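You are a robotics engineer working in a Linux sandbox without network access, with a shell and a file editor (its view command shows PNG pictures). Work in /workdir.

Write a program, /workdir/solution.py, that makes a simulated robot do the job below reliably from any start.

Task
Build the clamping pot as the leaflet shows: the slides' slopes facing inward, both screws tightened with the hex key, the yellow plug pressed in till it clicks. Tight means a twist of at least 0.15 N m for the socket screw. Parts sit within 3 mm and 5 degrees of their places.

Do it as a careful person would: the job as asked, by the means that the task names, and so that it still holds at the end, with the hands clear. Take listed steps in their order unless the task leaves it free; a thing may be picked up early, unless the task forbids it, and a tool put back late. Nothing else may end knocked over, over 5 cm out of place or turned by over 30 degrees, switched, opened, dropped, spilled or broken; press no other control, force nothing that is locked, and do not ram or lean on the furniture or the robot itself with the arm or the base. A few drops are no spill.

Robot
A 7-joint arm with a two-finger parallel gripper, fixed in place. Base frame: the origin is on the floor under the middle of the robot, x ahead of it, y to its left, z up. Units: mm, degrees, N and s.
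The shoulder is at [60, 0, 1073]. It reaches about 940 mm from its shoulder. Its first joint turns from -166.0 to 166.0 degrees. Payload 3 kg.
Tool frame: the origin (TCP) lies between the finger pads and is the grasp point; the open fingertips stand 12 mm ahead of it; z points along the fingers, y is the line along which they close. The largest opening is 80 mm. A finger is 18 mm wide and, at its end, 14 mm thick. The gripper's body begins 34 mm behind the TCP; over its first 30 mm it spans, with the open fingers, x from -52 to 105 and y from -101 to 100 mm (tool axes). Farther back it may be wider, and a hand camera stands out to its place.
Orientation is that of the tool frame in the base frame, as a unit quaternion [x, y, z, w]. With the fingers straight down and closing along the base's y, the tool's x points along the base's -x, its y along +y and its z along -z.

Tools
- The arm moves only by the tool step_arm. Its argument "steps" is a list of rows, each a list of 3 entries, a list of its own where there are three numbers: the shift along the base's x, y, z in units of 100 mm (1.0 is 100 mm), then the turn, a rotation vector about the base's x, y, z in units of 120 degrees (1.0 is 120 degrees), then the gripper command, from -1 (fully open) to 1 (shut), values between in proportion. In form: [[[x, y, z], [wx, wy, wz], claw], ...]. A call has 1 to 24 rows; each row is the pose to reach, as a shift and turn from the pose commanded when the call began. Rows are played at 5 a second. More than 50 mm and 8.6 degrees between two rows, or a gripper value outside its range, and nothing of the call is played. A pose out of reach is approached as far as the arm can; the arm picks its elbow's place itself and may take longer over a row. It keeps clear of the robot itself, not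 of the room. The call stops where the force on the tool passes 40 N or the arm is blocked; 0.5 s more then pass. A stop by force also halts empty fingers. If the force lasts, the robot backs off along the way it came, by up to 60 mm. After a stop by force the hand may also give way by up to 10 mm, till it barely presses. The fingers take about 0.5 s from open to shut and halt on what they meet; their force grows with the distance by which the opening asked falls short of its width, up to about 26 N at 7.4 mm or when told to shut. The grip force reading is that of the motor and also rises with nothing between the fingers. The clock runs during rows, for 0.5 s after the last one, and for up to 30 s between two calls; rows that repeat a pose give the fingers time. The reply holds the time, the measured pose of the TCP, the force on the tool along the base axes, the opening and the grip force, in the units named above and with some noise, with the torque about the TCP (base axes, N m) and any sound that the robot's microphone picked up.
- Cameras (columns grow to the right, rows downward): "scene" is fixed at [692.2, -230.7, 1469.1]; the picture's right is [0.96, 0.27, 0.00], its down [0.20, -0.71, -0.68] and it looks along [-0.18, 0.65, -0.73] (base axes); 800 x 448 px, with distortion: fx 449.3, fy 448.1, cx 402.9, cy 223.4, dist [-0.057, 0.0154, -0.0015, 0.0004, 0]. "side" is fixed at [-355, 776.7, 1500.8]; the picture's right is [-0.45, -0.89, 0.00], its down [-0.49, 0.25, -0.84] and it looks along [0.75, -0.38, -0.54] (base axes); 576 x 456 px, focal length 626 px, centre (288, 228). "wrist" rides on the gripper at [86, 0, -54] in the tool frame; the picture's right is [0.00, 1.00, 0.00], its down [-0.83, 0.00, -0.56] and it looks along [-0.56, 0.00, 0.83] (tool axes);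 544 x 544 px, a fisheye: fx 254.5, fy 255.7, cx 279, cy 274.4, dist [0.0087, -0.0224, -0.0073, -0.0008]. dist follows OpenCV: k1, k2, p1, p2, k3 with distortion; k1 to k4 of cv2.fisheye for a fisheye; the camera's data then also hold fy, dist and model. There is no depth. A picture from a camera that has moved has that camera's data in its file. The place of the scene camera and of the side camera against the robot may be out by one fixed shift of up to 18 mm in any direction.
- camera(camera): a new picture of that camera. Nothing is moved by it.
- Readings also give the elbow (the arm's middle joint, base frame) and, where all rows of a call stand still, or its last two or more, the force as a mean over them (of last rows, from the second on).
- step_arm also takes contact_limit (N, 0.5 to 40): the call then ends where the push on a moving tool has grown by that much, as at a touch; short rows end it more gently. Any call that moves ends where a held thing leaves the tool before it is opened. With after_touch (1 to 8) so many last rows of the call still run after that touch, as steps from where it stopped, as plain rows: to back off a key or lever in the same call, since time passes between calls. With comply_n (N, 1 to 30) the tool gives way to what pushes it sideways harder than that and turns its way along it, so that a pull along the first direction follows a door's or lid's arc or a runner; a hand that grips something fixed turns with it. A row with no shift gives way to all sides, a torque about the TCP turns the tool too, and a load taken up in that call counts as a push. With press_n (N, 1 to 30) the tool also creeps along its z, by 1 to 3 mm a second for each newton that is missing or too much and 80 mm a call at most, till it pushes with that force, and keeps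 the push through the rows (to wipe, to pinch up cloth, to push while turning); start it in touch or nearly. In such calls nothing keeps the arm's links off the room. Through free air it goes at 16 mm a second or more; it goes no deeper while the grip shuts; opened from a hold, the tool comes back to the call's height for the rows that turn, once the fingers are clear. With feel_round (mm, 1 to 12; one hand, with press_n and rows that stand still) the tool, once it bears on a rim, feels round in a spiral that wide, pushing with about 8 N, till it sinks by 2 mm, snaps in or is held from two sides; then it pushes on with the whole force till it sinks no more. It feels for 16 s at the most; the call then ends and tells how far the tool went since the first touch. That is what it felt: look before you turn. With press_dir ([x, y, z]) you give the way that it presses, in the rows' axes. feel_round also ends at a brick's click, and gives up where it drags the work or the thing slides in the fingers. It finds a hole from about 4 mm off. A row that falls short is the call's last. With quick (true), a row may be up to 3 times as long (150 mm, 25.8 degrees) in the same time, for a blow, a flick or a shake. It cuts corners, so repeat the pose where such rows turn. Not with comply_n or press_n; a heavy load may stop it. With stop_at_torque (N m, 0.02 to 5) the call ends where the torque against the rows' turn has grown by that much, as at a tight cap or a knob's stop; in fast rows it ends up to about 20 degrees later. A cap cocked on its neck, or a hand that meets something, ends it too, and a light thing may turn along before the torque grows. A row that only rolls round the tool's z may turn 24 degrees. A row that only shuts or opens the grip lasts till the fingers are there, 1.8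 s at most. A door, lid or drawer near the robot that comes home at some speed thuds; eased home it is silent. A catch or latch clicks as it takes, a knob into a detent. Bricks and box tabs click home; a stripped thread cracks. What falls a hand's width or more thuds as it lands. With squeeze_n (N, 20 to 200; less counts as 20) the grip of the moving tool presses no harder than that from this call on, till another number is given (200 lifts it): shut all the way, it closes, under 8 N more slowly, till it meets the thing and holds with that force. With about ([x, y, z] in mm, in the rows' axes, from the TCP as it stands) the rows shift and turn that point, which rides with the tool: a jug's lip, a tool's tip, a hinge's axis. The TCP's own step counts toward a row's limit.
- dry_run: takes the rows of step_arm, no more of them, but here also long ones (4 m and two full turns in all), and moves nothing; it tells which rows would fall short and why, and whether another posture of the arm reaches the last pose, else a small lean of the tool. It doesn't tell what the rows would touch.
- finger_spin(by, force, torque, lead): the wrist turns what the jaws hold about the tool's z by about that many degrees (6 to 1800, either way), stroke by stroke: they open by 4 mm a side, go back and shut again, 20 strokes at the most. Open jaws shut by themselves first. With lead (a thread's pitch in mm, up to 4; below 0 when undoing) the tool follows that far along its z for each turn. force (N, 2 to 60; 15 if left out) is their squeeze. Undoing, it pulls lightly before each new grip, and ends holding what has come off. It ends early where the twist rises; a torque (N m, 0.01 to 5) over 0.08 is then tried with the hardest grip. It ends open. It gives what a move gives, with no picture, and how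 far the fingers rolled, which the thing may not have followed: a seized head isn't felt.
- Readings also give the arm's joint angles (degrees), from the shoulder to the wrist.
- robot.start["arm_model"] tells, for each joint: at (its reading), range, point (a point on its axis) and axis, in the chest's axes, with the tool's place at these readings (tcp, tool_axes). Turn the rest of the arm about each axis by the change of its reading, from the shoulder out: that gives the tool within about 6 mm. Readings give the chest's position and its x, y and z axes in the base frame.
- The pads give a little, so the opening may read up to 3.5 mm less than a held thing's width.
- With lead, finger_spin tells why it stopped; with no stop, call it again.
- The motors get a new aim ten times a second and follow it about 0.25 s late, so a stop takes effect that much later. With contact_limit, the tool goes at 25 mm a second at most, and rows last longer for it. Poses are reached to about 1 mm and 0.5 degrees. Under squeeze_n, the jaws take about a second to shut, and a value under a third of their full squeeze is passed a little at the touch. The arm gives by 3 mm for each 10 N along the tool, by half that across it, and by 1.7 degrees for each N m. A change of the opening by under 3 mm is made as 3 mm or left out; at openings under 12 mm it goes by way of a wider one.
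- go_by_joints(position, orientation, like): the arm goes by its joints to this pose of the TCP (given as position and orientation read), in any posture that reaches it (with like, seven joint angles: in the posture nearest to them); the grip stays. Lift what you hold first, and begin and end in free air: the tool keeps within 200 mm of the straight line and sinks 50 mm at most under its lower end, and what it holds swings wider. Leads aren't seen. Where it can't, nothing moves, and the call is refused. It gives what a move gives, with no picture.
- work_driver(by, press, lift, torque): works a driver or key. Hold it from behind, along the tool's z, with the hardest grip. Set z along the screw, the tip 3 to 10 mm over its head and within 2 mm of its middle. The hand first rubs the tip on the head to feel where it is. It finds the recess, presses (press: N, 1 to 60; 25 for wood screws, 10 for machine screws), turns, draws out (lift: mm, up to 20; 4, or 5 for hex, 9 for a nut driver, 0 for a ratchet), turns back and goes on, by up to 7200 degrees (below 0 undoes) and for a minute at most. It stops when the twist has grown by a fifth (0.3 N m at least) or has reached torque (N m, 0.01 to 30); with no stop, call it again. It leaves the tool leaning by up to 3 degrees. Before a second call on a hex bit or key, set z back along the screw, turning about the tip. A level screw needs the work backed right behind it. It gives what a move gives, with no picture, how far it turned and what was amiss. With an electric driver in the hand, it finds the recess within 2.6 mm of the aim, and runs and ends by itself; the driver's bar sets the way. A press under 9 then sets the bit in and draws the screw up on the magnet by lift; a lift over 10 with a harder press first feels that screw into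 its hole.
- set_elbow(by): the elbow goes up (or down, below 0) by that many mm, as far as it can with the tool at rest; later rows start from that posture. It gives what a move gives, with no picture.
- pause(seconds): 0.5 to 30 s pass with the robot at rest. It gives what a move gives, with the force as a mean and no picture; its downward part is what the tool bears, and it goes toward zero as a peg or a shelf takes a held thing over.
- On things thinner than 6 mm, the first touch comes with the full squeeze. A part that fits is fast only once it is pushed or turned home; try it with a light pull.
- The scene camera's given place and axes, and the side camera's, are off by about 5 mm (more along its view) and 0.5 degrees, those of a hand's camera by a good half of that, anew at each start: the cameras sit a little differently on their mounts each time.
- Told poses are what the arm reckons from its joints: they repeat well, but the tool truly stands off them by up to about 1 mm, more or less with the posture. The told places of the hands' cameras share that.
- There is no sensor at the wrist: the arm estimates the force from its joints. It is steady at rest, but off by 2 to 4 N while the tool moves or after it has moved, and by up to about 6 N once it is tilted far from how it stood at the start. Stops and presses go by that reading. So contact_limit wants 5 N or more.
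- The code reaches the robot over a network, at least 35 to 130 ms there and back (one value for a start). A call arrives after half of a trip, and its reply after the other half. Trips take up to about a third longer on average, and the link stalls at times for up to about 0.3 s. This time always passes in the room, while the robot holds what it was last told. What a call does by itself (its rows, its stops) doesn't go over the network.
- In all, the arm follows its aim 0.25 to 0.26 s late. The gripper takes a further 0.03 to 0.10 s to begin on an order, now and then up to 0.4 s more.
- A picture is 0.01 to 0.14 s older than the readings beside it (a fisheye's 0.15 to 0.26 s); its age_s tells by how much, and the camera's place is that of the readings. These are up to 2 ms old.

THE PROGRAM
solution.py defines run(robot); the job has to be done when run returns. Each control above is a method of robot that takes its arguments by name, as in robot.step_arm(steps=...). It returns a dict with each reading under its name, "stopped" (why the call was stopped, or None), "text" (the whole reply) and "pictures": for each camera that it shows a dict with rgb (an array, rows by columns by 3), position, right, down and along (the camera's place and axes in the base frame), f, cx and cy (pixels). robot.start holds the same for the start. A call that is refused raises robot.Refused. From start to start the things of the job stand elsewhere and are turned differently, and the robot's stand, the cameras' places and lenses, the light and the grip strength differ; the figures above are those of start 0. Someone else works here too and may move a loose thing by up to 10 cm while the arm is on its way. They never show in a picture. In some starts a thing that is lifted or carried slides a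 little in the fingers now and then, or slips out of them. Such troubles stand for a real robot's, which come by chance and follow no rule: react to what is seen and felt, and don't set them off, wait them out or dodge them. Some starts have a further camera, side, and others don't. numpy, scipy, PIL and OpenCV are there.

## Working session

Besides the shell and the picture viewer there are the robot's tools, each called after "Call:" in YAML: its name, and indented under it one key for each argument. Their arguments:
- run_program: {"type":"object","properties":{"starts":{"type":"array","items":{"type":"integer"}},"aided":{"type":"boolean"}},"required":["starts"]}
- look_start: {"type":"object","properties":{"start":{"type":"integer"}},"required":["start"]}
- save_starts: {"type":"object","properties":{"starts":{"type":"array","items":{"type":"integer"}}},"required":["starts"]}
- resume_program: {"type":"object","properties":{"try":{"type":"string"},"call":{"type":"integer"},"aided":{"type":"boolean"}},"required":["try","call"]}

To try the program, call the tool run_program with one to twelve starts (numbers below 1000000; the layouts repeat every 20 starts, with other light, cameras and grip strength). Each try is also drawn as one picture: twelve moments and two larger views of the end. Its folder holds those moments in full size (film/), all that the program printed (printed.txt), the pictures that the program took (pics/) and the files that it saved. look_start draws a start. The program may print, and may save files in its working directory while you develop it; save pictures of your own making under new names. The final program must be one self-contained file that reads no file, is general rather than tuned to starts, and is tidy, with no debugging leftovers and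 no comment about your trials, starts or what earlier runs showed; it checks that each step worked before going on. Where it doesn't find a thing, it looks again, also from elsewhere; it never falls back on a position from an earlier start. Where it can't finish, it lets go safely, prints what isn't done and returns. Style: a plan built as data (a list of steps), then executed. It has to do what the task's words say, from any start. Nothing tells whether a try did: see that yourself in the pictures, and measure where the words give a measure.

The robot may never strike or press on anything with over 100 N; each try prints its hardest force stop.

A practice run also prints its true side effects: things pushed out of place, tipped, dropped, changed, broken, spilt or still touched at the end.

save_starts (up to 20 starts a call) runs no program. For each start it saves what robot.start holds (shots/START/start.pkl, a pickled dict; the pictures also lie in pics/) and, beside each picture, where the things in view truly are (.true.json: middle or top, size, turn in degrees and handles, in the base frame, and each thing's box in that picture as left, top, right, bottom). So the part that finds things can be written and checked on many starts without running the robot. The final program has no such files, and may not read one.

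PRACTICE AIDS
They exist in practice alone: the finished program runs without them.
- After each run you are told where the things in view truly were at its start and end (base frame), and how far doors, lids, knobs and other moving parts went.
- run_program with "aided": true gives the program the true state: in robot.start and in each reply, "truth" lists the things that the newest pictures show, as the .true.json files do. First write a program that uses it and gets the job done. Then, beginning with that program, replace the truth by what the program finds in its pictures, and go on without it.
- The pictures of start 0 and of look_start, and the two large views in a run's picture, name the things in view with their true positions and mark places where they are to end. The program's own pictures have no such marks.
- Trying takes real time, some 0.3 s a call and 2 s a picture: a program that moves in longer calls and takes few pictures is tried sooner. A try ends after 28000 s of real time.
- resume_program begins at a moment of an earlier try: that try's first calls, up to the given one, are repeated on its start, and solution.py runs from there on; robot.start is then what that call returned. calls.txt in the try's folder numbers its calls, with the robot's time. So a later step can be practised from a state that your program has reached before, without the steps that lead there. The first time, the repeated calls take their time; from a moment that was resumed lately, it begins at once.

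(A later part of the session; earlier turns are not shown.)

```bash
cd /workdir && cat src/40_arm.py src/80_job.py
```

```text
# ---------------------------------------------------------------- the arm

DOWN = np.diag([-1.0, 1.0, -1.0])
SHOULDER = np.array([60.0, 0.0, 1073.0])
UPPER_ARM, FOREARM = 326.6, 392.8
LEAST_BEND = -26.0       # of the wrist
GIVE = np.array([0.15, 0.15, 0.3])      # mm for each newton
YAW_RANGE = (-105.0, 195.0)      # of the tool, against the direction in which the arm points


def tool_turn(yaw, tilt=0.0, roll=0.0):
    """Fingers down, the camera looking along yaw. A positive tilt lifts the camera's side."""
    return turn(Z * yaw) @ turn(Y * tilt) @ turn(X * roll) @ DOWN


def lean_and_yaw(pose):
    """The tool's lean off the vertical (a rotation vector), and its yaw as the wrist joint has to count it."""
    lean = swing(-Z, pose[:3, 2])
    bearing = heading(pose[:3, 3] - 210 * pose[:3, 2] - SHOULDER)
    yaw = heading((lean.T @ pose[:3, :3] @ DOWN)[:, 0])
    return turn_of(lean), bearing + 45 + wrap(yaw - bearing - 45), bearing


def strain(pose):
    """Roughly how far the pose lies beyond what the arm reaches with ease; below zero it is within."""
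    _, yaw, bearing = lean_and_yaw(pose)
    wrist = pose[:3, 3] - 210 * pose[:3, 2] - SHOULDER
    ahead = wrist @ pose[:3, 2]
    aside = np.sqrt(max(wrist @ wrist - ahead ** 2, 0)) - 88
    stretch = np.hypot(aside, ahead)
    forearm = np.arccos(np.clip((FOREARM ** 2 + stretch ** 2 - UPPER_ARM ** 2) / (2 * FOREARM * stretch), -1, 1))
    bend = np.degrees(np.arctan2(aside, ahead) - forearm) - 12
    twist = yaw - bearing
    return max(stretch - 708, 330 - stretch, 2 * (LEAST_BEND - bend), YAW_RANGE[0] - twist, twist - YAW_RANGE[1])


def between(start, end, step=45.0):
    """Poses from start (left out) to end, turning the way round that the wrist allows."""
    (lean0, yaw0, _), (lean1, yaw1, _) = lean_and_yaw(start), lean_and_yaw(end)
    shift, angle = end[:3, 3] - start[:3, 3], np.linalg.norm(lean1 - lean0) + abs(yaw1 - yaw0)
    count = int(np.ceil(max(1e-3, np.linalg.norm(shift) / step, angle / 8)))
    return [pose_of(start[:3, 3] + share * shift,
                    turn(lean0 + share * (lean1 - lean0)) @ tool_turn(yaw0 + share * (yaw1 - yaw0)))
            for share in np.arange(1, count + 1) / count]


class Arm:
    """Drives the robot to absolute poses and keeps its last readings."""

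    def __init__(self, robot):
        self.robot, self.heard = robot, ""
        self.read(robot.start)
        self.aim, self.adrift = self.pose, True
        self.claw = float(np.clip(1 - self.opening / 40, -1, 1))
        self.first_picture = robot.start["pictures"]["wrist"]
        self.mount = inverse(self.pose) @ View(self.first_picture).told

    def read(self, reply):
        self.reply, self.text, self.stopped = reply, reply["text"], reply["stopped"]
        self.pose = pose_of(reply["position"], Rotation.from_quat(reply["orientation"]).as_matrix())
        self.opening, self.force = reply["gripper_width"], np.array(reply["force"], float)
        self.heard += "".join(line for line in self.text.splitlines() if line.startswith("heard"))

    def rows(self, poses):
        rows, last = [], np.zeros(3)
        for pose in poses:
            change = change_between(self.aim, pose)
            ways = change[3:], change[3:] - 360 * unit(change[3:])
            last = min(ways, key=lambda way: np.linalg.norm(way - last))
            rows.append([(change[:3] / 100).tolist(), (last / 120).tolist(), self.claw])
        return rows

    def play(self, poses, **options):
        """Goes through the poses. Returns whether it came to the last one without a stop."""
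        for first in range(0, len(poses), 24):
            batch = poses[first:first + 24]
            self.read(self.robot.step_arm(steps=self.rows(batch), **options))
            if self.stopped or "out of reach" in self.text or "press_n" in options:
                self.lose_aim()
                return False
            self.aim = batch[-1]
            at_rest = len(batch) > 1 and batch[-2] is batch[-1] and np.linalg.norm(self.force) < 5
            if at_rest and self.adrift and np.linalg.norm(self.pose[:3, 3] - self.aim[:3, 3]) > 0.8:
                self.aim = self.pose
            self.adrift &= not at_rest
        return True

    def lose_aim(self):
        """After a call that ends by itself, the aim is only known from where the tool is and how hard it presses."""
        pressing = np.linalg.norm(self.force) > 4 and "now the measured one" not in self.text
        self.aim, self.adrift = shifted(self.pose, -GIVE * self.force * pressing), True

    def move(self, *poses, step=45.0, settle=1, **options):
        path = [self.aim]
        for pose in poses:
            path += between(path[-1], pose, step)
        return self.play(path[1:] + path[-1:] * settle, **options)

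    def creep(self, *poses):
        """Goes slowly, and only till the tool touches something."""
        return self.move(*poses, step=2.0, contact_limit=8)

    def reaches(self, *poses):
        path = [self.aim]
        for pose in poses:
            steps = between(path[-1], pose)
            path += steps[::-(len(steps) // (24 // len(poses)) + 1)][::-1]
        return "fall short" not in self.robot.dry_run(steps=self.rows(path[1:]))["text"]

    def raise_elbow(self):
        """Leaning the tool swings the elbow aside, where it would stay."""
        if abs(level(lean_and_yaw(self.pose)[2] + 90) @ (self.reply["elbow"] - SHOULDER)) > 130:
            self.read(self.robot.set_elbow(by=250))

    def unwind(self):
        """Rises into the open and takes up a plain posture, as the wrist may have flipped over."""
        for _ in range(12):
            if self.move(shifted(self.aim, Z * (SHOULDER[2] - self.aim[2, 3]))):
                break
        bearing = float(heading(self.pose[:3, 3] - SHOULDER))
        self.read(self.robot.go_by_joints(position=(SHOULDER + 450 * level(bearing)).tolist(),
                                          orientation=Rotation.from_matrix(tool_turn(bearing)).as_quat().tolist(),
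                                          like=[bearing, -15, 0, 135, 0, 60, 0]))
        self.aim, self.adrift = self.pose, True

    def grip(self, opening):
        claw = float(np.clip(1 - opening / 40, -1, 1))
        if claw != self.claw:
            self.claw = claw
            self.play([self.aim] * 2)

    def look(self):
        return View(self.robot.camera(camera="wrist")["pictures"]["wrist"], self.pose, self.opening, self.mount)

    def view_from(self, tool):
        """What the camera would have in sight with the open hand at that pose."""
        return View(self.first_picture, tool, 80.0, self.mount)

    def pose_to_see(self, target, yaw, tilt, distance):
        """The tool pose that has the target in the middle of the wrist picture."""
        rotation = tool_turn(yaw, tilt)
        return pose_of(target - rotation @ carry(self.mount, Z * distance), rotation)


# ---------------------------------------------------------------- building the pot

@dataclass
class Fitting:
    """Where the parts of one kind go, and how they get there."""
    kind: Kind
    seats: list             # their poses in the axes of the base
    lead: list              # the offsets from the seat (outward, up) that they pass; at the last one they are let go
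    most_lean: float        # of the tool as it brings them
    slack: float            # how far short of each offset they may stop
    feel: float = 3.0       # how far round they are felt into their hole if they stop sooner
    base: str = "housing"


# Heights above the housing: the top of a loose screw, the key's tip in a tight one, the top of the seated plug.
HEAD_TOP, TIGHT_TIP, PLUG_TOP = 32.0, 25.5, 43.5


def outward(seat):
    return level(heading(seat[:3, 3]))


class Job(Bench):
    """The steps of the job."""

    def __init__(self, robot):
        super().__init__(robot)
        self.upset = False      # whether the hand has yet to be freed after a mishap
        self.taken = None       # the move by which the load was taken
        self.width = None       # the opening as the fingers closed on it
        self.tight = []
        self.clicked = False
        self.key_as_found = False

    # ------------------------------------------------------------ taking and letting go

    def choose(self, kind, moves_of):
        """A part of that kind that is really there, and a move for it that the arm can make."""
        def urgency(part):
            return np.linalg.norm((part.middle - self.housing[:3, 3])[:2]) > 80, self.doubt(part), part.rest

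        for listed in sorted(self.listed(kind), key=urgency):
            self.loose.remove(listed)
            part = self.confirm(listed)
            if not self.credible(part):
                self.letdowns.append(listed)
                break
            self.loose.insert(0, part)
            moves = iter(moves_of(part))
            tried = list(itertools.islice(moves, 2 * self.doubt(part)))
            for move in itertools.chain(itertools.islice(moves, 12), tried):
                end = move.goal @ inverse(move.held)
                if self.arm.reaches(shifted(move.tool, move.way[-1]), move.tool, shifted(end, 40 * Z), end):
                    return part, move
            self.letdowns.append(part)
        self.known = False
        raise Mishap(f"no {kind.name} could be taken")

    def close_on(self, part, move):
        def fail(reason):
            self.letdowns.append(part)
            raise Mishap(f"{reason} the {part.kind.name}")

        arm = self.arm
        arm.grip(move.opening)
        self.travel(shifted(move.tool, move.way[-1]))
        seen = settle(part.kind, part.pose, [arm.look()], self.things(part), (0.7, 0.7, 0.1, 0.1, 0.1, 1))
        if seen.score < 0.2 and not self.doubt(part):
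            fail("the camera lost sight of")
        tool = shifted(move.tool, (seen.middle - part.middle).clip(-1.5, 1.5) * (seen.score > POSSIBLE))
        way = [shifted(tool, shift) for shift in move.way]
        if not arm.creep(*way[-2::-1], tool):
            if np.linalg.norm(arm.pose[:3, 3] - tool[:3, 3]) > 2.5:
                self.known = self.doubt(part) != 1
                arm.move(*(pose for pose in way if pose[2, 3] > arm.pose[2, 3]), step=15)
                fail("the fingers met something beside")
            arm.move(shifted(arm.pose, 0.6 * Z))
        arm.grip(0)
        if abs(arm.opening + 1 - move.width) > 2.5:
            self.known = arm.opening > 3
            arm.grip(move.opening)
            arm.move(*way, step=15)
            fail("the fingers did not close on")
        self.loose.remove(part)
        miss = carry(inverse(arm.pose), tool[:3, 3]) * (1, 0, 1)
        self.taken = replace(move, tool=tool, held=shifted(move.held, miss))
        self.load, self.width, self.searches, arm.heard = Thing(part.kind, self.taken.held), arm.opening, 0, ""

    def take(self, part, move):
        self.close_on(part, move)
        self.arm.move(*(shifted(self.taken.tool, shift) for shift in move.way), step=15)
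        self.check_grip()

    def holding(self):
        return self.load is not None and self.arm.opening > self.width - 3 and "left the tool" not in self.arm.text

    def check_grip(self):
        if not self.holding():
            raise Mishap(f"the {self.load.kind.name} slipped out")

    def lead_in(self, poses, slack, feel):
        """Creeps through the poses with the load, going on from wherever it touches. Returns whether it got there."""
        arm = self.arm
        arm.move(poses[0], step=8, settle=2)
        offset = (poses[0] - arm.pose)[:3, 3].clip(-1, 1) * (np.linalg.norm(arm.force) < 6)
        for pose in poses[1:]:
            self.check_grip()
            arm.creep(shifted(pose, offset))
            if feel and self.holding() and arm.pose[2, 3] > pose[2, 3] + slack:
                arm.play([arm.aim] * 4, press_n=9, feel_round=feel, press_dir=[0, 0, -1])
            self.check_grip()
            if arm.pose[2, 3] > pose[2, 3] + slack:
                return False
            if arm.stopped:
                offset = (arm.pose - pose)[:3, 3] * (1, 1, 0)
        return True

    def let_go(self):
        """Opens the fingers a little and draws them up. Returns the part as it was when they opened."""
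        arm = self.arm
        part, self.load = Thing(self.load.kind, arm.pose @ self.load.pose), None
        if arm.force[2] > 6:
            arm.move(arm.pose)
        arm.grip(self.width + 1 + RELEASE)
        arm.move(shifted(arm.aim, 45 * Z), step=15)
        return part

    def put_back(self):
        """Returns the load to where it was taken. The key is turned across, so that it leaves the plug free."""
        move, kind = self.taken, self.load.kind
        if kind is KINDS["key"] and stands(Thing(kind, move.tool @ move.held)):
            self.check_key()
            tray, grip = self.fixtures["tray"].pose, inverse(self.load.pose)
            self.insert(KEY_BACK, min(KEY_BACK.seats, key=lambda seat: strain(tray @ seat @ grip)))
        else:
            self.travel(shifted(move.tool, move.way[-1]))
            self.lead_in([shifted(move.tool, shift) for shift in (*move.way[::-1], 0.5 * Z)], 9, 4 * bool(kind.nests))
        self.loose.insert(0, self.let_go())

    def recover(self):
        """Gets the hand into the open, and puts back what it still holds."""
        arm, dropped = self.arm, self.load and not self.holding()
        arm.move(shifted(arm.aim, Z * max(10, self.floor + 110 - arm.aim[2, 3])), step=15)
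        if dropped or self.load and not self.holding():
            self.load, self.known = None, False
        if self.load:
            self.put_back()
            self.letdowns.append(self.loose[0])
        self.upset = False

    def withdraw(self):
        """Leaves whatever is still in the fingers on what is under it, and lifts the hand clear."""
        arm = self.arm
        if self.holding():
            arm.creep(shifted(arm.aim, Z * (self.floor - arm.aim[2, 3])))
            self.let_go()
        arm.move(shifted(arm.aim, Z * max(0, self.floor + 250 - arm.aim[2, 3])))

    # ------------------------------------------------------------ fitting parts

    def see(self, name, view):
        """The housing's or the tray's pose as the view shows it, which takes out the error of the arm's posture."""
        fixture = self.fixtures[name]
        shape = COVER if name == "housing" and self.count(KINDS["cover"]) else fixture.shape
        hiders = [thing for thing in (*self.built(), *self.loose) if thing.shape is not shape]
        hiders.append(Thing(self.load.kind, view.tool @ self.load.pose))
        narrow, wide = ((1, 1, 0.5, 0.1, 0.1, 0.4), (3, 2, 1.5)), ((5, 5, 0.5, 0.1, 0.1, 3), (12, 8, 5, 3, 2, 1.5))
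        for spread, windows in (narrow, wide):
            pose, agree = fit(shape, fixture.pose, [view], spread, windows, hiders)
            if agree > 0.35:
                if np.linalg.norm(change_between(fixture.pose, pose)) > 2:
                    fixture.pose = pose
                return pose
        self.known = False
        raise Mishap(f"the {name} is not where it stood")

    def insert(self, fitting, seat):
        """Carries the load to a seat and leads it in."""
        def path(base):
            grip = inverse(self.load.pose)
            return [base @ shifted(seat, away * outward(seat) + up * Z) @ grip for away, up in fitting.lead]

        self.travel(shifted(path(self.fixtures[fitting.base].pose)[0], 8 * Z))
        self.check_grip()
        if not self.lead_in(path(self.see(fitting.base, self.arm.look())), fitting.slack, fitting.feel):
            raise Mishap(f"the {fitting.kind.name} did not go in")

    def bring(self, fitting, seats):
        """Brings a part into one of the seats and returns that seat, or puts it down where it can be held better."""
        kind, drop, base = fitting.kind, fitting.lead[-1][1] * Z, self.fixtures[fitting.base].pose

        def moves_of(part):
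            goals = [shifted(base @ seat, drop) for seat in seats]
            places = self.free_places(part)[:2 + self.doubt(part)]
            return Planner(self.things(part)).choices(part, goals, fitting.most_lean, places)

        part, move = self.choose(kind, moves_of)
        self.take(part, move)
        if move.settled is not None:
            tool = move.goal @ inverse(self.load.pose)
            self.travel(shifted(tool, 25 * Z))
            self.lead_in([shifted(tool, 12 * Z), tool], np.inf, 0)
            self.let_go()
            self.loose.insert(0, Thing(kind, move.settled))
            return None
        seat = inverse(base) @ shifted(move.goal, -drop)
        self.insert(fitting, seat)
        self.let_go()
        return seat

    def fit_part(self, fitting):
        """Fits one part, and looks whether it is in its seat."""
        kind = fitting.kind
        free = [seat for seat in fitting.seats
                if not any(alike(Thing(kind, seat), part, 5, 180) for part in self.in_pot(kind))]
        if (seat := self.bring(fitting, free)) is None:
            return
        meant, self.known = Thing(kind, self.housing @ seat), False
        views = self.look_closely(meant)
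        seen = examine(settle(kind, meant.pose, views, self.things(), (1.5, 1.5, 1.5, 4, 4, 4)), views, self.things())
        self.known = seen.score > 0.15
        if not self.known or not alike(seen, meant, 4.5, 14):
            self.loose.insert(0, seen)
            raise Mishap(f"the {kind.name} is not in its seat")
        self.fitted.append(Thing(kind, seat))

    # ------------------------------------------------------------ the key and the plug

    def key_moves(self, key):
        """Moves that take a standing key by its handle, from straight above, and turn it to the way it first stood."""
        if not stands(key):
            return []
        handle, yaw, held = carry(key.pose, KEY_GRIP * Z), heading(key.pose[:, 0]), pose_of(KEY_GRIP * Z, DOWN)
        self.note_key(key)
        twists = 0, wrap(self.key_yaw - yaw, 180)
        pairs = [[pose_of(handle, tool_turn(yaw + flip + twist)) for twist in twists] for flip in (0, 180)]
        pairs.sort(key=lambda pair: (len(between(*pair)), max(map(strain, pair))))
        return [Move(start, [(KEY_DEPTH + 20) * Z], 40, 18.5, held, end @ held) for start, end in pairs]

    def fallen_keys(self):
        return [key for key in self.listed(KINDS["key"]) if not stands(key)]

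    def key_is_out(self):
        """Whether the key is in the hand, or lies where it may yet be picked up."""
        in_hand = self.load is not None and self.load.kind is KINDS["key"]
        return in_hand or any(self.doubt(key) < 3 for key in self.fallen_keys())

    def stand_key_up(self):
        if (seat := self.bring(KEY_UP, KEY_UP.seats)) is not None:
            self.loose.append(Thing(KINDS["key"], self.fixtures["tray"].pose @ seat))

    def see_key(self, view):
        """Finds by its black tip how far the key has swung in the fingers, and returns that angle."""
        def match(swung):
            pose = view.tool @ pose_of(rotation=turn(Y * swung)) @ self.taken.held
            points, steps = colour_steps(view, KEY_TIP, "black", pose, (), 1.5)
            bands = (steps[abs(points[:, 2] - height) < half] for height, half in ((0, 1), (5, 3), (13, 5)))
            end, *sides = (band.sum() / max(6, len(band)) for band in bands)
            return end * ramp(min(sides), 0.05, 0.25)

        swung = max(np.arange(-12, 12.1, 0.2), key=match)
        swung *= match(swung) > 0.15
        self.load = Thing(self.load.kind, pose_of(rotation=turn(Y * swung)) @ self.taken.held)
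        return swung

    def key_over(self, tip, yaw):
        """The tool pose that has the key's tip at that point."""
        return pose_of(tip - tool_turn(yaw) @ self.load.pose[:3, 3], tool_turn(yaw))

    def check_key(self):
        """Looks at the key's tip with bare cover behind it. Returns the view, and how far the key has swung."""
        yaw = heading(self.housing[:3, 3] - SHOULDER) + 45
        yaw += wrap(heading(self.housing[:, 0]) - yaw, 90)
        self.travel(self.key_over(self.housing[:3, 3] + 26 * level(yaw) + (COVER_DISC + 35) * Z, yaw))
        self.check_grip()
        view = self.arm.look()
        return view, self.see_key(view)

    def set_key(self, hole):
        """Brings the key's tip a little over a screw's head."""
        view, swung = self.check_key()
        if abs(swung) > 1.8:
            raise Mishap("the key has swung in the fingers")
        tip = carry(self.see("housing", view), (*hole, HEAD_TOP + 6))
        above = self.key_over(tip, heading(self.housing[:3, 3] - SHOULDER) + 45)
        self.arm.move(shifted(above, 10 * Z), above, step=6, settle=2)
        self.check_grip()

    def draw_key(self, rise):
        """Lifts the key out of the socket. If it sticks, the twist that is left in it is eased."""
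        arm = self.arm
        above = arm.aim[:3, 3] + rise * Z
        for limit in (12, 12, 16, 25):
            if arm.move(pose_of(above, arm.aim[:3, :3]), step=2, contact_limit=limit):
                return
            arm.move(nudged(arm.pose, np.array([0, 0, -0.5, 0, 0, 1.5])))
        raise Mishap("the key sticks in the screw")

    def tighten(self):
        """Tightens one screw, once the key is in the hand."""
        if self.fallen_keys():
            return self.stand_key_up()
        if not self.load:
            return self.take(*self.choose(KINDS["key"], self.key_moves))
        arm, hole, misses = self.arm, SCREW_HOLES[len(self.tight)], 0
        for _ in range(8):
            self.set_key(hole)
            arm.read(arm.robot.work_driver(by=3600, press=10, lift=5, torque=0.6))
            arm.lose_aim()
            tip, why = carry(inverse(self.housing) @ arm.pose, self.load.pose[:3, 3])[2], arm.stopped or ""
            self.check_grip()
            self.draw_key(max(4, HEAD_TOP + 10 - tip))
            if ("twist" in why or "torque" in why) and tip < TIGHT_TIP:
                return self.tight.append(hole)
            misses = misses + 1 if why else 0
            if misses == 3:
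                break
        raise Mishap("the key did not get the screw tight")

    def return_key(self):
        return self.put_back() if self.load else self.stand_key_up()

    def restore_key(self):
        """Twists the key in its holder till it is seen to stand as it did at first."""
        if self.fallen_keys():
            return self.stand_key_up()
        key, move = self.choose(KINDS["key"], self.key_moves)
        self.key_as_found = abs(wrap(heading(key.pose[:, 0]) - self.key_yaw, 180)) < 10
        if not self.key_as_found:
            self.close_on(key, move)
            self.arm.move(pose_of(self.arm.aim[:3, 3], (move.goal @ inverse(move.held))[:3, :3]), settle=2)
            self.loose.append(self.let_go())

    def press_plug(self):
        arm, centre = self.arm, self.housing[:3, 3]
        tool = pose_of(centre + Z * (PLUG_TOP + 12), tool_turn(heading(centre - SHOULDER)))
        arm.grip(16)
        self.travel(shifted(tool, 12 * Z))
        arm.creep(shifted(tool, Z))
        for force in (24, 30):
            arm.play([arm.aim] * 12, press_n=force)
            self.clicked = "snap" in arm.heard or "click" in arm.heard
            if self.clicked:
                break
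        arm.move(shifted(arm.aim, 30 * Z), step=10, settle=2)
        if not self.clicked:
            raise Mishap("the plug did not click")
```

```bash
cd /workdir && cat src/90_plan.py src/65_grasp.py; cat devrun.py; cat lib.py
```

```text
# ---------------------------------------------------------------- the plan

CHANNELS = [upright((0, 0, 0), yaw) for yaw in range(0, 360, 90)]
BUSH_IN = Fitting(KINDS["bush"], [pose_of((0, 0, -12.5))], [(0, 20), (0, 0.5)], 45, slack=9)
SLIDES_IN = Fitting(KINDS["slide"], [channel @ pose_of((25.9, 0, 0.5)) for channel in CHANNELS],
                    [(5, 14), (5, 2), (0, 2), (0, 0.7)], 15, slack=2.5)
SPRINGS_IN = Fitting(KINDS["spring"], [channel @ pose_of((47.9, 0, 0.5), turn(90 * Y)) for channel in CHANNELS],
                     [(6, 20), (6, 9), (-2, 9), (-2, 2.7)], 15, slack=2.5, feel=0)
PINS_IN = Fitting(KINDS["pin"], [pose_of((*hole, -11.5)) for hole in DOWEL_HOLES], [(0, 19), (0, 0.5)], 55, slack=8)
COVER_ON = Fitting(KINDS["cover"], [np.eye(4)], [(0, 26), (0, 0.3)], 25, slack=12)
SCREWS_IN = Fitting(KINDS["screw"], [pose_of((*hole, -1)) for hole in SCREW_HOLES], [(0, 26), (0, 4)], 55, slack=10)
PLUG_IN = Fitting(KINDS["plug"], [pose_of((0, 0, 25.8))], [(0, 14), (0, 1.5)], 45, slack=2.5)
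KEY_BACK = Fitting(KINDS["key"], [upright((*KEY_HOLDER, -18), yaw) for yaw in (0, 180)],
                   [(0, KEY_DEPTH + 12), (0, 0.5)], 0, slack=14, feel=5, base="tray")
KEY_UP = Fitting(KINDS["key"], KINDS["key"].nests[::4],
                 [(0, KEY_DEPTH + 10), (0, 18)], 55, slack=8, feel=5, base="tray")


@dataclass(eq=False)
class Step:
    title: str
    action: Callable        # gets the step a bit further
    done: Callable
    tries: int              # how many actions it may take in all


def fitting_step(title, fitting):
    kind, count = fitting.kind, fitting.kind.count
    return Step(title, lambda job: job.fit_part(fitting), lambda job: job.count(kind) == count, 15 + 8 * count)


PLAN = [
    Step("free the hand", Job.recover, lambda job: not job.upset, 60),
    Step("find the parts", Job.survey, lambda job: job.known, 40),
    fitting_step("put the bush into the bore", BUSH_IN),
    fitting_step("put the slides into the channels, slopes inward", SLIDES_IN),
    fitting_step("put the springs behind the slides", SPRINGS_IN),
    fitting_step("put the pins into the green holes", PINS_IN),
    fitting_step("put the cover on the pins", COVER_ON),
    fitting_step("put the screws into their holes", SCREWS_IN),
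    Step("tighten both screws with the hex key", Job.tighten, lambda job: len(job.tight) == len(SCREW_HOLES), 24),
    Step("put the key back", Job.return_key, lambda job: not job.key_is_out(), 12),
    fitting_step("put the plug into the cover", PLUG_IN),
    Step("press the plug in till it clicks", Job.press_plug, lambda job: job.clicked, 3),
    Step("leave the key as it stood", Job.restore_key, lambda job: job.key_as_found, 12),
]


def run(robot):
    """Always works on the first step that is not done, so that a mishap leads back to the steps that put it right."""
    job, tries = Job(robot), collections.Counter()
    while to_do := [step for step in PLAN if not step.done(job)]:
        step = to_do[0]
        tries[step] += 1
        try:
            if tries[step] > step.tries:
                raise Trouble("it did not work after many tries")
            step.action(job)
            if step.done(job):
                print(f"Done: {step.title}.")
        except (Mishap, robot.Refused) as mishap:
            print(f"Mishap: {mishap}.")
            job.upset = True
        except Exception as trouble:        # a Trouble, or anything unforeseen
            print(f"Stopped: {trouble}. Not done: {'; '.join(step.title for step in to_do)}.")
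            with contextlib.suppress(Mishap, robot.Refused):
                job.recover()
            break
    job.withdraw()


# ---------------------------------------------------------------- planning how to take and put a part

MOST_LEAN = 57.0
GAPS = ((12.0, 0.0), (6.0, 0.5))        # by how much the fingers open wider than the part, and the cost of that
SQUARE = [(0, 0)]                       # by how much the fingers come askew: about the vertical, and about the level
ROLLED = [(0, roll) for roll in (0, -7, 7, -14, 14)]
ASKEW = [(yaw, roll) for yaw in (0, -8, 8, -16, 16) for _, roll in ROLLED]
CROSSWISE = [(side * yaw, 0) for yaw in (24, 32, 40, 48) for side in (-1, 1)]
RELEASE = 6.0                           # by how much they open to let go
# The room that the fingers should have, sideways and upward, and the cost of having less.
MARGINS = ((1, 0.6, np.inf), (2, 0.6, 1.0), (2, 2.0, 0.25), (4, 0.6, 0.5), (7, 0.6, 0.2))
LOW_CORNERS = np.vstack([box((97,), (-16, 16), (-46,)), box((-52,), (-22, 22), (-49,)),
                         box((-21, 21), (-102, 102), (-34,))])


@functools.lru_cache(maxsize=None)
def fingertips(opening):
    ends = box(np.linspace(-9, 9, 5), (0, 4.7, 9.3, 14), (12,))
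    sides = box((-9, 9), (0, 7, 14), (7, 2, -4))
    return np.vstack([(np.vstack([ends, sides]) + Y * opening / 2) * (1, side, 1) for side in (1, -1)])


def hand_points(opening):
    """The fingertips, and points on the rest of the hand that a long part could meet."""
    fingers = box((-10.5, 10.5), (-opening / 2 - 3, opening / 2 + 3), (-12, -20, -28))
    palm = np.vstack([box(np.linspace(-21, 21, 7), (0,), (-34,)), box((-21, 21), (0,), (-42, -50)),
                      box((-32, -42, -52), (0,), (-49,))])
    return np.vstack([fingertips(opening), fingers, palm])


@dataclass(eq=False)
class Hold:
    """The tool turned one way against a part, and the places where its centre may then be. All in the part's axes."""
    width: float
    rotation: np.ndarray
    places: np.ndarray
    costs: np.ndarray


@functools.lru_cache(maxsize=None)
def holds(kind):
    """A hold is the cheaper, the more of the part lies well inside the pads."""
    found, offsets = [], box(np.arange(-13.5, 14, 1.5), [0], np.arange(-24, 8.0))
    twins = np.array(kind.twins)[:, :3, :3]
    for pinch in kind.pinches:
        middle, choices = pinch.patch.mean(0), []
        for flip, pitch in itertools.product((0, 180), range(0, 360, 10)):
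            rotation = swing(Y, pinch.axis) @ turn(Y * pitch) @ turn(Z * flip)
            if any(abs(twins @ rotation - earlier).max((1, 2)).min() < 0.04 for earlier, _, _ in choices):
                continue
            x, _, z = np.moveaxis((pinch.patch - middle) @ rotation - offsets[:, None], -1, 0)
            covered = (ramp(9 - abs(x), 0.5, 6) * ramp(12 - z, 0.3, 4) * ramp(z, -6, -3)).sum(1)
            choices.append((rotation, middle + offsets @ rotation.T, covered))
        best = max(covered.max() for *_, covered in choices)
        for rotation, places, covered in choices:
            good = covered > 0.02 * best
            tips = places[good, None] + hand_points(pinch.width + 5) @ rotation.T
            good[good] = np.all([solid.gaps(tips).max(2).min(1) > 1.2 for solid in kind.shape.solids], axis=0)
            if good.any():
                off_centre = ((places[good] - middle) @ rotation[:, 0] / 12) ** 2
                costs = 0.4 * (best / covered[good]) ** 0.8 + 0.3 * off_centre
                found.append(Hold(pinch.width, rotation, places[good], costs))
    return found


def suits(hold, pose, most_lean, most_roll=0.2):
    """Whether, with the part at that pose, the fingers close about level and point down enough."""
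    _, closing, fingers = pose[2, :3] @ hold.rotation
    return abs(closing) < most_roll and -fingers > np.cos(np.radians(most_lean))


@dataclass(eq=False)
class Reach:
    """One end of a move: a hold on the part at some pose, with what each of the hold's places costs there."""
    hold: Hold
    pose: np.ndarray
    opening: float
    costs: np.ndarray
    spent: bool = False


@dataclass
class Move:
    """How a part is taken, and where it is brought."""
    tool: np.ndarray                # where it is taken
    way: list                       # the shifts that lead away from there
    opening: float
    width: float
    held: np.ndarray                # its pose in the tool's axes
    goal: np.ndarray = None         # its pose as it is let go
    cost: float = 0.0
    settled: np.ndarray = None      # its pose after that, where it is only put down to be taken anew


class Planner:
    """Finds ways to carry one part among the other things."""

    def __init__(self, things):
        self.things, self.room, self.maps, self.verdicts = things, Room(things), {}, {}

    def ground(self, points):
        """Under each point, the heights that the fingers have to stay above, one for each of the margins."""
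        centre = tuple((points.reshape(-1, 3)[0, :2] / 50).round() * 50)
        if centre not in self.maps:
            tops = heights(self.things, grid(np.r_[centre, 0], 150, 1.0)).astype(np.float32)
            self.maps[centre] = np.dstack([cv2.dilate(tops, np.uint8(disc(side) > 0)) + up for side, up, _ in MARGINS])
        cells = (points[..., :2] - centre + 150.5).astype(int).clip(0, 300)
        return self.maps[centre][cells[..., 1], cells[..., 0]]

    def reach(self, hold, pose, opening, extra=0.0, floor=0.0):
        """The hold on a part at that pose, in a list that is empty if the arm or the fingers can't get there."""
        tool = pose @ pose_of(hold.places[hold.costs.argmin()], hold.rotation)
        if strain(tool) > 0:
            return []
        outposts = np.vstack([fingertips(opening) @ tool[:3, :3].T, LOW_CORNERS @ tool[:3, :3].T - Z * BULK_MARGIN])
        tips = carry(pose, hold.places)[:, None] + outposts
        cramped = (tips[..., 2:] < np.maximum(self.ground(tips), floor)).any(1)
        costs = np.where(cramped, [cost for *_, cost in MARGINS], 0).sum(1)
        lean, yaw, bearing = lean_and_yaw(tool)
        costs += extra + lean @ lean / 30 ** 2 + ((yaw - bearing - 30) / 250) ** 2 + ramp(strain(tool), -25, 0)
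        return [Reach(hold, pose, opening, costs)] if np.isfinite(costs).any() else []

    def takes(self, part, skews):
        """The ways to close the fingers on the part. Coming at it askew, they line it up as they close."""
        found, floor, most_roll = [], part.bottom + part.kind.sill, 0.5 if skews in (ASKEW, CROSSWISE) else 0.2
        for hold, twin in itertools.product(holds(part.kind), part.kind.twins):
            pose = part.pose @ twin
            if not suits(hold, pose, MOST_LEAN, most_roll):
                continue
            closing = pose[:3, :3] @ hold.rotation[:, 1]
            for (yaw, roll), (gap, extra) in itertools.product(skews, GAPS):
                skew = np.hypot(yaw, roll)
                turned = about(part.middle, Z * yaw + np.cross(closing, Z) * roll) @ pose
                opening = hold.width + gap + max(0.25 * skew, 0.45 * abs(yaw) - 3)
                found += self.reach(hold, turned, opening, extra + skew / 10 + 5 * abs(closing[2]), floor)
        return found

    def way_out(self, part, tool, opening, straight=False):
        """Shifts by which the hand gets into the open with the part: straight up, or else along the fingers."""
        rise = Z * (3 + max(0, self.ground(part.corners)[:, 3].max() - part.bottom))
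        for way in ([np.maximum(rise, 40 * Z)], [rise, rise - 55 * tool[:3, 2]])[:1 if straight else 2]:
            stops = [Z, *way, way[-1] + 120 * Z]
            legs = [(shifted(tool, start), end - start) for start, end in zip(stops, stops[1:])]
            hand_free = all(hand_clearance(self.room, *leg, opening, 0.5) >= 0.5 for leg in legs)
            if hand_free and self.room.clearance(part.shape, shifted(part.pose, way[-1]), 120 * Z, 2) >= 2:
                return way
        return None

    def moves(self, kind, takes, goals, most_lean=MOST_LEAN):
        """The ways to bring a part to one of the goals with one hold, the best first."""
        options = []
        for hold, group in itertools.groupby(takes, key=lambda take: take.hold):
            puts = [put for goal in goals if suits(hold, goal, most_lean)
                    for put in self.reach(hold, goal, hold.width + RELEASE)]
            for take in group if puts else ():
                totals = hold.costs + take.costs + np.array([put.costs for put in puts])
                options += [(total[best], best, take, put) for put, total, best in zip(puts, totals, totals.argmin(1))]
        for cost, best, take, put in sorted(options, key=lambda option: option[0]):
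            if cost < np.inf and not take.spent and not put.spent:
                grip = pose_of(take.hold.places[best], take.hold.rotation)
                if not (way := self.way_out(Thing(kind, take.pose), take.pose @ grip, take.opening)):
                    take.spent = True
                    continue
                put.spent = True
                if self.way_out(Thing(kind, put.pose), put.pose @ grip, put.opening, straight=True):
                    yield Move(take.pose @ grip, way, take.opening, take.hold.width, inverse(grip), put.pose, cost)

    def to_seats(self, part, seats, most_lean, skews):
        goals = [seat @ twin for seat in seats for twin in part.kind.twins]
        return self.moves(part.kind, self.takes(part, skews), goals, most_lean)

    def to_rests(self, part, places, rests, skews):
        """Moves to one of the places, in each of the part's first so many rests."""
        kind, takes = part.kind, self.takes(part, skews) if rests else []
        for down, period in kind.rests[:rests]:
            flats = [kind.resting(down, place, yaw) for place in places for yaw in range(0, period or 1, 45)]
            flats = [flat for flat in flats if self.room.clearance(kind.shape, shifted(flat, 3 * Z), Z, 1) >= 1]
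            goals = [(goal @ twin, flat) for flat in flats for goal in set_downs(kind, flat) for twin in kind.twins]
            for move in self.moves(kind, takes, [goal for goal, _ in goals]):
                yield replace(move, settled=next(flat for goal, flat in goals if goal is move.goal))

    def leads_on(self, part, seats, most_lean, places):
        """Whether plain holds get the part into a seat, at once or by way of handier rests."""
        key = part.pose.tobytes()
        if key not in self.verdicts:
            rests = (Thing(part.kind, move.settled) for move in self.to_rests(part, places, part.rest, SQUARE))
            self.verdicts[key] = (any(self.to_seats(part, seats, most_lean, SQUARE))
                                  or any(self.leads_on(after, seats, most_lean, places) for after in rests))
        return self.verdicts[key]

    def choices(self, part, seats, most_lean, places):
        """Moves to a seat, or else to a rest from which further holds get there; the plainest first."""
        yield from itertools.takewhile(lambda move: move.cost < 3, self.to_seats(part, seats, most_lean, SQUARE))
        yield from self.to_seats(part, seats, most_lean, ROLLED)
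        for skews in (SQUARE, ASKEW, CROSSWISE):
            for move in self.to_rests(part, places, part.rest + 1, skews):
                after = Thing(part.kind, move.settled)
                if not alike(after, part, 15, 25) and self.leads_on(after, seats, most_lean, places):
                    yield move
        yield from self.to_rests(part, places, part.rest, ASKEW)
        if all(np.linalg.norm(part.middle - place) > 50 for place in places):
            for skews in (ASKEW, CROSSWISE):
                yield from self.to_rests(part, places, len(part.kind.rests), skews)


def set_downs(kind, flat):
    """Poses from which a part that is let go settles in the flat one, rather than toppling the other way."""
    def tipped(tip):
        part = Thing(kind, nudged(flat, np.r_[0, 0, 0, tip]))
        return Thing(kind, shifted(part.pose, Z * (Thing(kind, flat).bottom + 1.5 - part.bottom)))

    axes = np.unique([flat[:3, :3] @ pinch.axis for pinch in kind.pinches], axis=0)
    tips = [axis * tip for axis in axes for tip in kind.tips if abs(axis[2]) < 0.1]
    safe = [tip for tip in tips if tipped(1.25 * tip).middle[2] > tipped(1.15 * tip).middle[2]]
    return [tipped(tip).pose for tip in (0 * Z, *safe)]
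# dev wrapper: logs key numbers to dev.txt and view data to log.pkl; solution.py = exec of this file
exec(open('/workdir/lib.py').read())
import traceback,builtins
LOG=[]; _run=run; T0=time.time(); J=[None]; OUT=open('dev.txt','w'); TR=[]; NC=[0]
def P(*a): builtins.print(f'[{J[0].arm.reply["t"]:.0f} c{NC[0]} #{len(LOG)}]',*a,flush=True,file=OUT)
def print(*a):
    P('>>',*a)
    if not a[0].startswith('Done'): builtins.print(*a)
def r1(x): return np.round(x,1).tolist()
def tru(t):
    c=[x for x in TR if t.kind.name in x['name']]
    return min(c,key=lambda x:np.linalg.norm(x['centre']-t.middle)) if c else None
def _look(a):
    r=a.robot.camera(camera='wrist'); p=r['pictures']['wrist']; j=J[0]
    fr=sys._getframe(1); names=[]
    while fr and len(names)<6:
        if fr.f_code.co_name!='g': names.append(fr.f_code.co_name)
        fr=fr.f_back
    TR[:]=r.get('truth') or []
    if j.load and TR:
        t=Thing(j.load.kind,a.pose@j.load.pose); x=tru(t)
        if x: P('  held',t.kind.name,'true-believed(tool)',r1((np.array(x['centre'])-t.middle)@a.pose[:3,:3]),'tilt',x['tilt'],'%.0f'%angle_between(t.pose[:3,2],Z),'w',a.opening)
    LOG.append(dict(truth=list(TR),pic={k:v for k,v in p.items() if k!='rgb'},tool=a.pose,w=a.opening,tag='/'.join(names),call=NC[0],load=j.load and (j.load.kind.name,j.load.pose),
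        fixtures={k:t.pose for k,t in j.fixtures.items()},loose=[(t.kind.name,t.pose,t.score) for t in j.loose],fitted=[(t.kind.name,t.pose) for t in j.fitted]))
    return View(p,a.pose,a.opening,a.mount)
Arm.look=_look
def wrap_(cls,name,after):
    f=getattr(cls,name)
    def g(self,*a,**k):
        r=f(self,*a,**k); after(self,r,*a); return r
    setattr(cls,name,g)
    for s in PLAN:
        if s.action is f: s.action=g
_init=Bench.__init__
import os
RES=json.load(open('/workdir/resume.json')) if os.path.exists('/workdir/resume.json') else None
def init(self,robot):
    if RES: robot.start={**robot.start,'pictures':robot.camera(camera='wrist')['pictures']}
    _init(self,robot); J[0]=self
_jinit=Job.__init__
def jinit(j,robot):
    _jinit(j,robot)
    if RES:
        d=pickle.load(open(f'/workdir/runs/{RES["run"]}/log.pkl','rb')); e=d['views'][RES['view']]; j.arm.mount=d['mount']
        j.fixtures={k:Thing(KINDS[k],p) for k,p in e['fixtures'].items()}; j.loose=[Thing(KINDS[n],p,sc) for n,p,sc in e['loose']]
        j.fitted=[Thing(KINDS[n],p) for n,p in e['fitted']]; exec(RES.get('code',''))
Job.__init__=jinit
Bench.__init__=init
def inH(p): return carry(inverse(J[0].housing),p)
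def tl(p): return '%.0f/%.0f'%(np.degrees(np.arcsin(p[2,0])),np.degrees(np.arcsin(p[2,1])))
wrap_(Bench,'survey',lambda j,r:P('survey',len(j.fixtures),' '.join(f'{t.kind.name[:3]}{t.rest}:{t.score*100:.0f}' for t in j.loose)))
wrap_(Bench,'confirm',lambda j,r,p:P('confirm',p.kind.name,r1(p.middle),r.rest,'%.2f'%r.score,r1(r.middle-p.middle),'lean %.0f'%angle_between(r.pose[:3,2],Z),tru(r) and r1(tru(r)['centre']-r.middle)))
wrap_(Job,'choose',lambda j,r,*a:P('move',tl(r[1].tool),'->',tl(r[1].goal@inverse(r[1].held)),'w',r[1].width,r1(r[1].opening),'cost %.1f'%r[1].cost,'stage' if r[1].settled is not None else '', 'ways',len(r[1].way)))
wrap_(Job,'close_on',lambda j,r,p,m:P('took w',j.width,j.arm.opening,r1(j.load.pose[:3,3]-m.held[:3,3])))
_grip=Arm.grip
def grip(a,o):
    _grip(a,o)
    if o==0: P('  closed to',a.opening)
Arm.grip=grip
wrap_(Job,'see_key',lambda j,r,v:P('  key swing',r1(r)))
wrap_(Job,'put_back',lambda j,r:P('put back'))
_settle=settle
def settle(kind,pose,views,things,spread=FLAT):
    r=_settle(kind,pose,views,things,spread); n=sys._getframe(1).f_code.co_name
    if n in('close_on','fit_part'):
        c=change_between(pose,r.pose); c[:3]=r.middle-carry(pose,kind.middle); R=J[0].arm.pose[:3,:3] if n=='close_on' else J[0].housing[:3,:3]
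        P('  ',n,kind.name,'%.2f'%r.score,r1(c[:3]@R),np.round(c[3:]@R).tolist(),n!='close_on' and tru(r) and ('true',r1((tru(r)['centre']-carry(pose,kind.middle))@R),tru(r)['tilt']))
    return r
_examine=examine
def examine(part,views,things):
    r=_examine(part,views,things)
    if r is not part: P('   examine: other pose %.2f>%.2f'%(r.score,part.score),r1(r.middle-part.middle),'lean %.0f'%angle_between(r.pose[:3,2],Z))
    return r
_fit=fit
def fit(shape,pose,views,*a,**k):
    r=_fit(shape,pose,views,*a,**k); n=sys._getframe(1).f_code.co_name
    if n=='see': P('  ',n,'%.2f'%r[1],r1(change_between(pose,r[0])))
    return r
_read=Arm.read
def read(a,reply):
    _read(a,reply)
    if 'turned' in a.text: open('driver.txt','a').write(a.text+'\n----\n')
    if J[0] and sys._getframe(1).f_code.co_name in ('unwind','raise_elbow'): P('  ',sys._getframe(1).f_code.co_name,reply['joint angles'])
    elif J[0] and (a.stopped or re.search('heard|out of reach|turned|first touch',a.text)):
        j=J[0]; P('  STOP',(a.stopped or '')[:60],'|',' '.join(l[:120] for l in a.text.split('\n') if re.search('heard|out of reach|turned|first touch|amiss|recess|slip',l)),'F',r1(a.force),'w',a.opening,'at',r1(inH((a.pose@j.load.pose if j.load else a.pose)[:3,3])) if j.fixtures else '')
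Arm.read=read
_let=Job.let_go
def let_go(j):
    p=j.arm.pose@j.load.pose; P('let go at',r1(inH(p[:3,3])),'F',r1(j.arm.force),'w',j.arm.opening); return _let(j)
Job.let_go=let_go
class Counted:
    def __init__(s,r): s.r=r; s.start=r.start; s.Refused=r.Refused
    def __getattr__(s,n):
        f=getattr(s.r,n)
        def call(**k): NC[0]+=1; return f(**k)
        return call
def run(robot):
    try: _run(Counted(robot))
    except BaseException: P(traceback.format_exc()); raise
    finally:
        P('END cpu %.0f wall %.0f peak MB %d'%(time.process_time(),time.time()-T0,__import__('resource').getrusage(0).ru_maxrss//1024))
        pickle.dump(dict(views=LOG,mount=J[0].arm.mount),open('log.pkl','wb'))
import re,copy,glob,pickle,json,sys,time
for _f in sorted(glob.glob('/workdir/'+__import__('os').environ.get('SRC','src')+'/*.py')): exec(compile(open(_f).read(),_f,'exec'))
np.set_printoptions(precision=2,suppress=True,linewidth=200)
sys.path.insert(0,'/workdir')
from mont import mont
def draw(view,items,scale=2,crop=None,gain=1.4,things=(),outline=False):
    im=cv2.resize(np.clip(view.image[...,::-1]*gain,0,255).astype(np.uint8),None,fx=scale,fy=scale,interpolation=cv2.INTER_CUBIC)
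    for shape,pose in items:
        P,_=shape.edges_from(carry(inverse(pose),view.eye),outline)
        P=carry(pose,P)
        P=P[view.shows(P,things)]
        for u in (view.project(P)+.5)*scale-.5: cv2.circle(im,(int(round(u[0])),int(round(u[1]))),1 if scale>1.2 else 0,(255,0,255),-1)
    if crop is not None:
        c=(view.project(np.array(crop[0],float))*scale).astype(int); r=int(crop[1]*scale)
        im=cv2.copyMakeBorder(im,r,r,r,r,0)[max(c[1],0):c[1]+2*r,max(c[0],0):c[0]+2*r]
    return np.ascontiguousarray(im)
TRUTHS={int(k):v for k,v in json.load(open('/workdir/truths.json')).items()}
def true(s,name): return [t for t in TRUTHS[s%20] if name in t['name']]
def load(s):
    d=pickle.load(open(glob.glob(f'/workdir/runs/00[56]_start{s}/views.pkl')[0],'rb'))
    return [View(v['pic'],v['tool'],v['w'],d['mount']) for v in d['views']],d
def runviews(run):
    d=pickle.load(open(glob.glob(f'/workdir/runs/{run}*/views.pkl')[0],'rb'))
    V=[View(v['pic'],v['tool'],v['w'],d['mount']) for v in d['views']]
    for v,e in zip(V,d['views']): v.tag=e['tag']
    return V,d
def tcpcrop(v,size=320,r=95,items=(),z=8): return cv2.resize(draw(v,items,scale=4,crop=(carry(v.tool,Z*z),r),gain=1.4),(size,size),interpolation=cv2.INTER_AREA)
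def survey(s):
    d=pickle.load(open(glob.glob(f'/workdir/runs/01[56]_start{s%20+20}/views.pkl')[0],'rb'))
    V=[View(v['pic'],v['tool'],v['w'],d['mount']) for v in d['views']]
    return V,{k:Thing(KINDS[k],p) for k,p in d['fixtures'].items()}
def dataset(run):
    d=pickle.load(open(glob.glob(f'/workdir/runs/{run}/views.pkl')[0],'rb'))
    V=[View(v['pic'],v['tool'],v['w'],d['mount']) for v in d['views']]
    for v,e in zip(V,d['views']): v.tag=e['tag']
    b=Bench.__new__(Bench); b.arm=Arm.__new__(Arm); b.arm.mount=d['mount']; b.fitted=[]; b.load=None
    b.fixtures={k:Thing(KINDS[k],p) for k,p in d['fixtures'].items()}; b.views=[v for v in V[1:] if v.tag=='scan']
    b.loose=[Thing(KINDS[n],p,sc) for n,p,sc in d.get('loose',[])]
    return b,V
def log(run):
    d=pickle.load(open(glob.glob(f'/workdir/runs/{run}/log.pkl')[0],'rb')); files=sorted(glob.glob(f'/workdir/runs/{run}/pics/*_wrist.png'),key=lambda f:int(f.split('/')[-1].split('_')[0]))[1:]
    class L(list):
        def __getitem__(s,i):
            if isinstance(i,slice): return [s[k] for k in range(*i.indices(len(s)))]
            e=list.__getitem__(s,i)
            if 'view' not in e:
                p=dict(e['pic'],rgb=cv2.imdecode(e['pic']['jpg'],1) if 'jpg' in e['pic'] else cv2.imread(files[i])[...,::-1].copy()); v=View(p,e['tool'],e['w'],d['mount']); v.e=e; v.tag=e['tag']; e['view']=v
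            return e['view']
    V=L(d['views']); V.raw=d['views']; return V
def bench_at(v):
    e=v.e; b=Job.__new__(Job); b.arm=Arm.__new__(Arm); b.arm.mount=inverse(v.tool)@v.pose; b.arm.first_picture=dict(e['pic'],rgb=v.image); b.arm.pose=b.arm.aim=v.tool; b.arm.opening=e['w']
    b.fixtures={k:Thing(KINDS[k],p) for k,p in e['fixtures'].items()}; b.loose=[Thing(KINDS[n],p,sc) for n,p,sc in e['loose']]
    b.fitted=[Thing(KINDS[n],p) for n,p in e['fitted']]; b.load=e['load'] and Thing(KINDS[e['load'][0]],e['load'][1]); return b
def tr(v,name): return [(x['centre'],x['tilt'],x['yaw']) for x in v.e.get('truth',[]) if name in x['name']]
```

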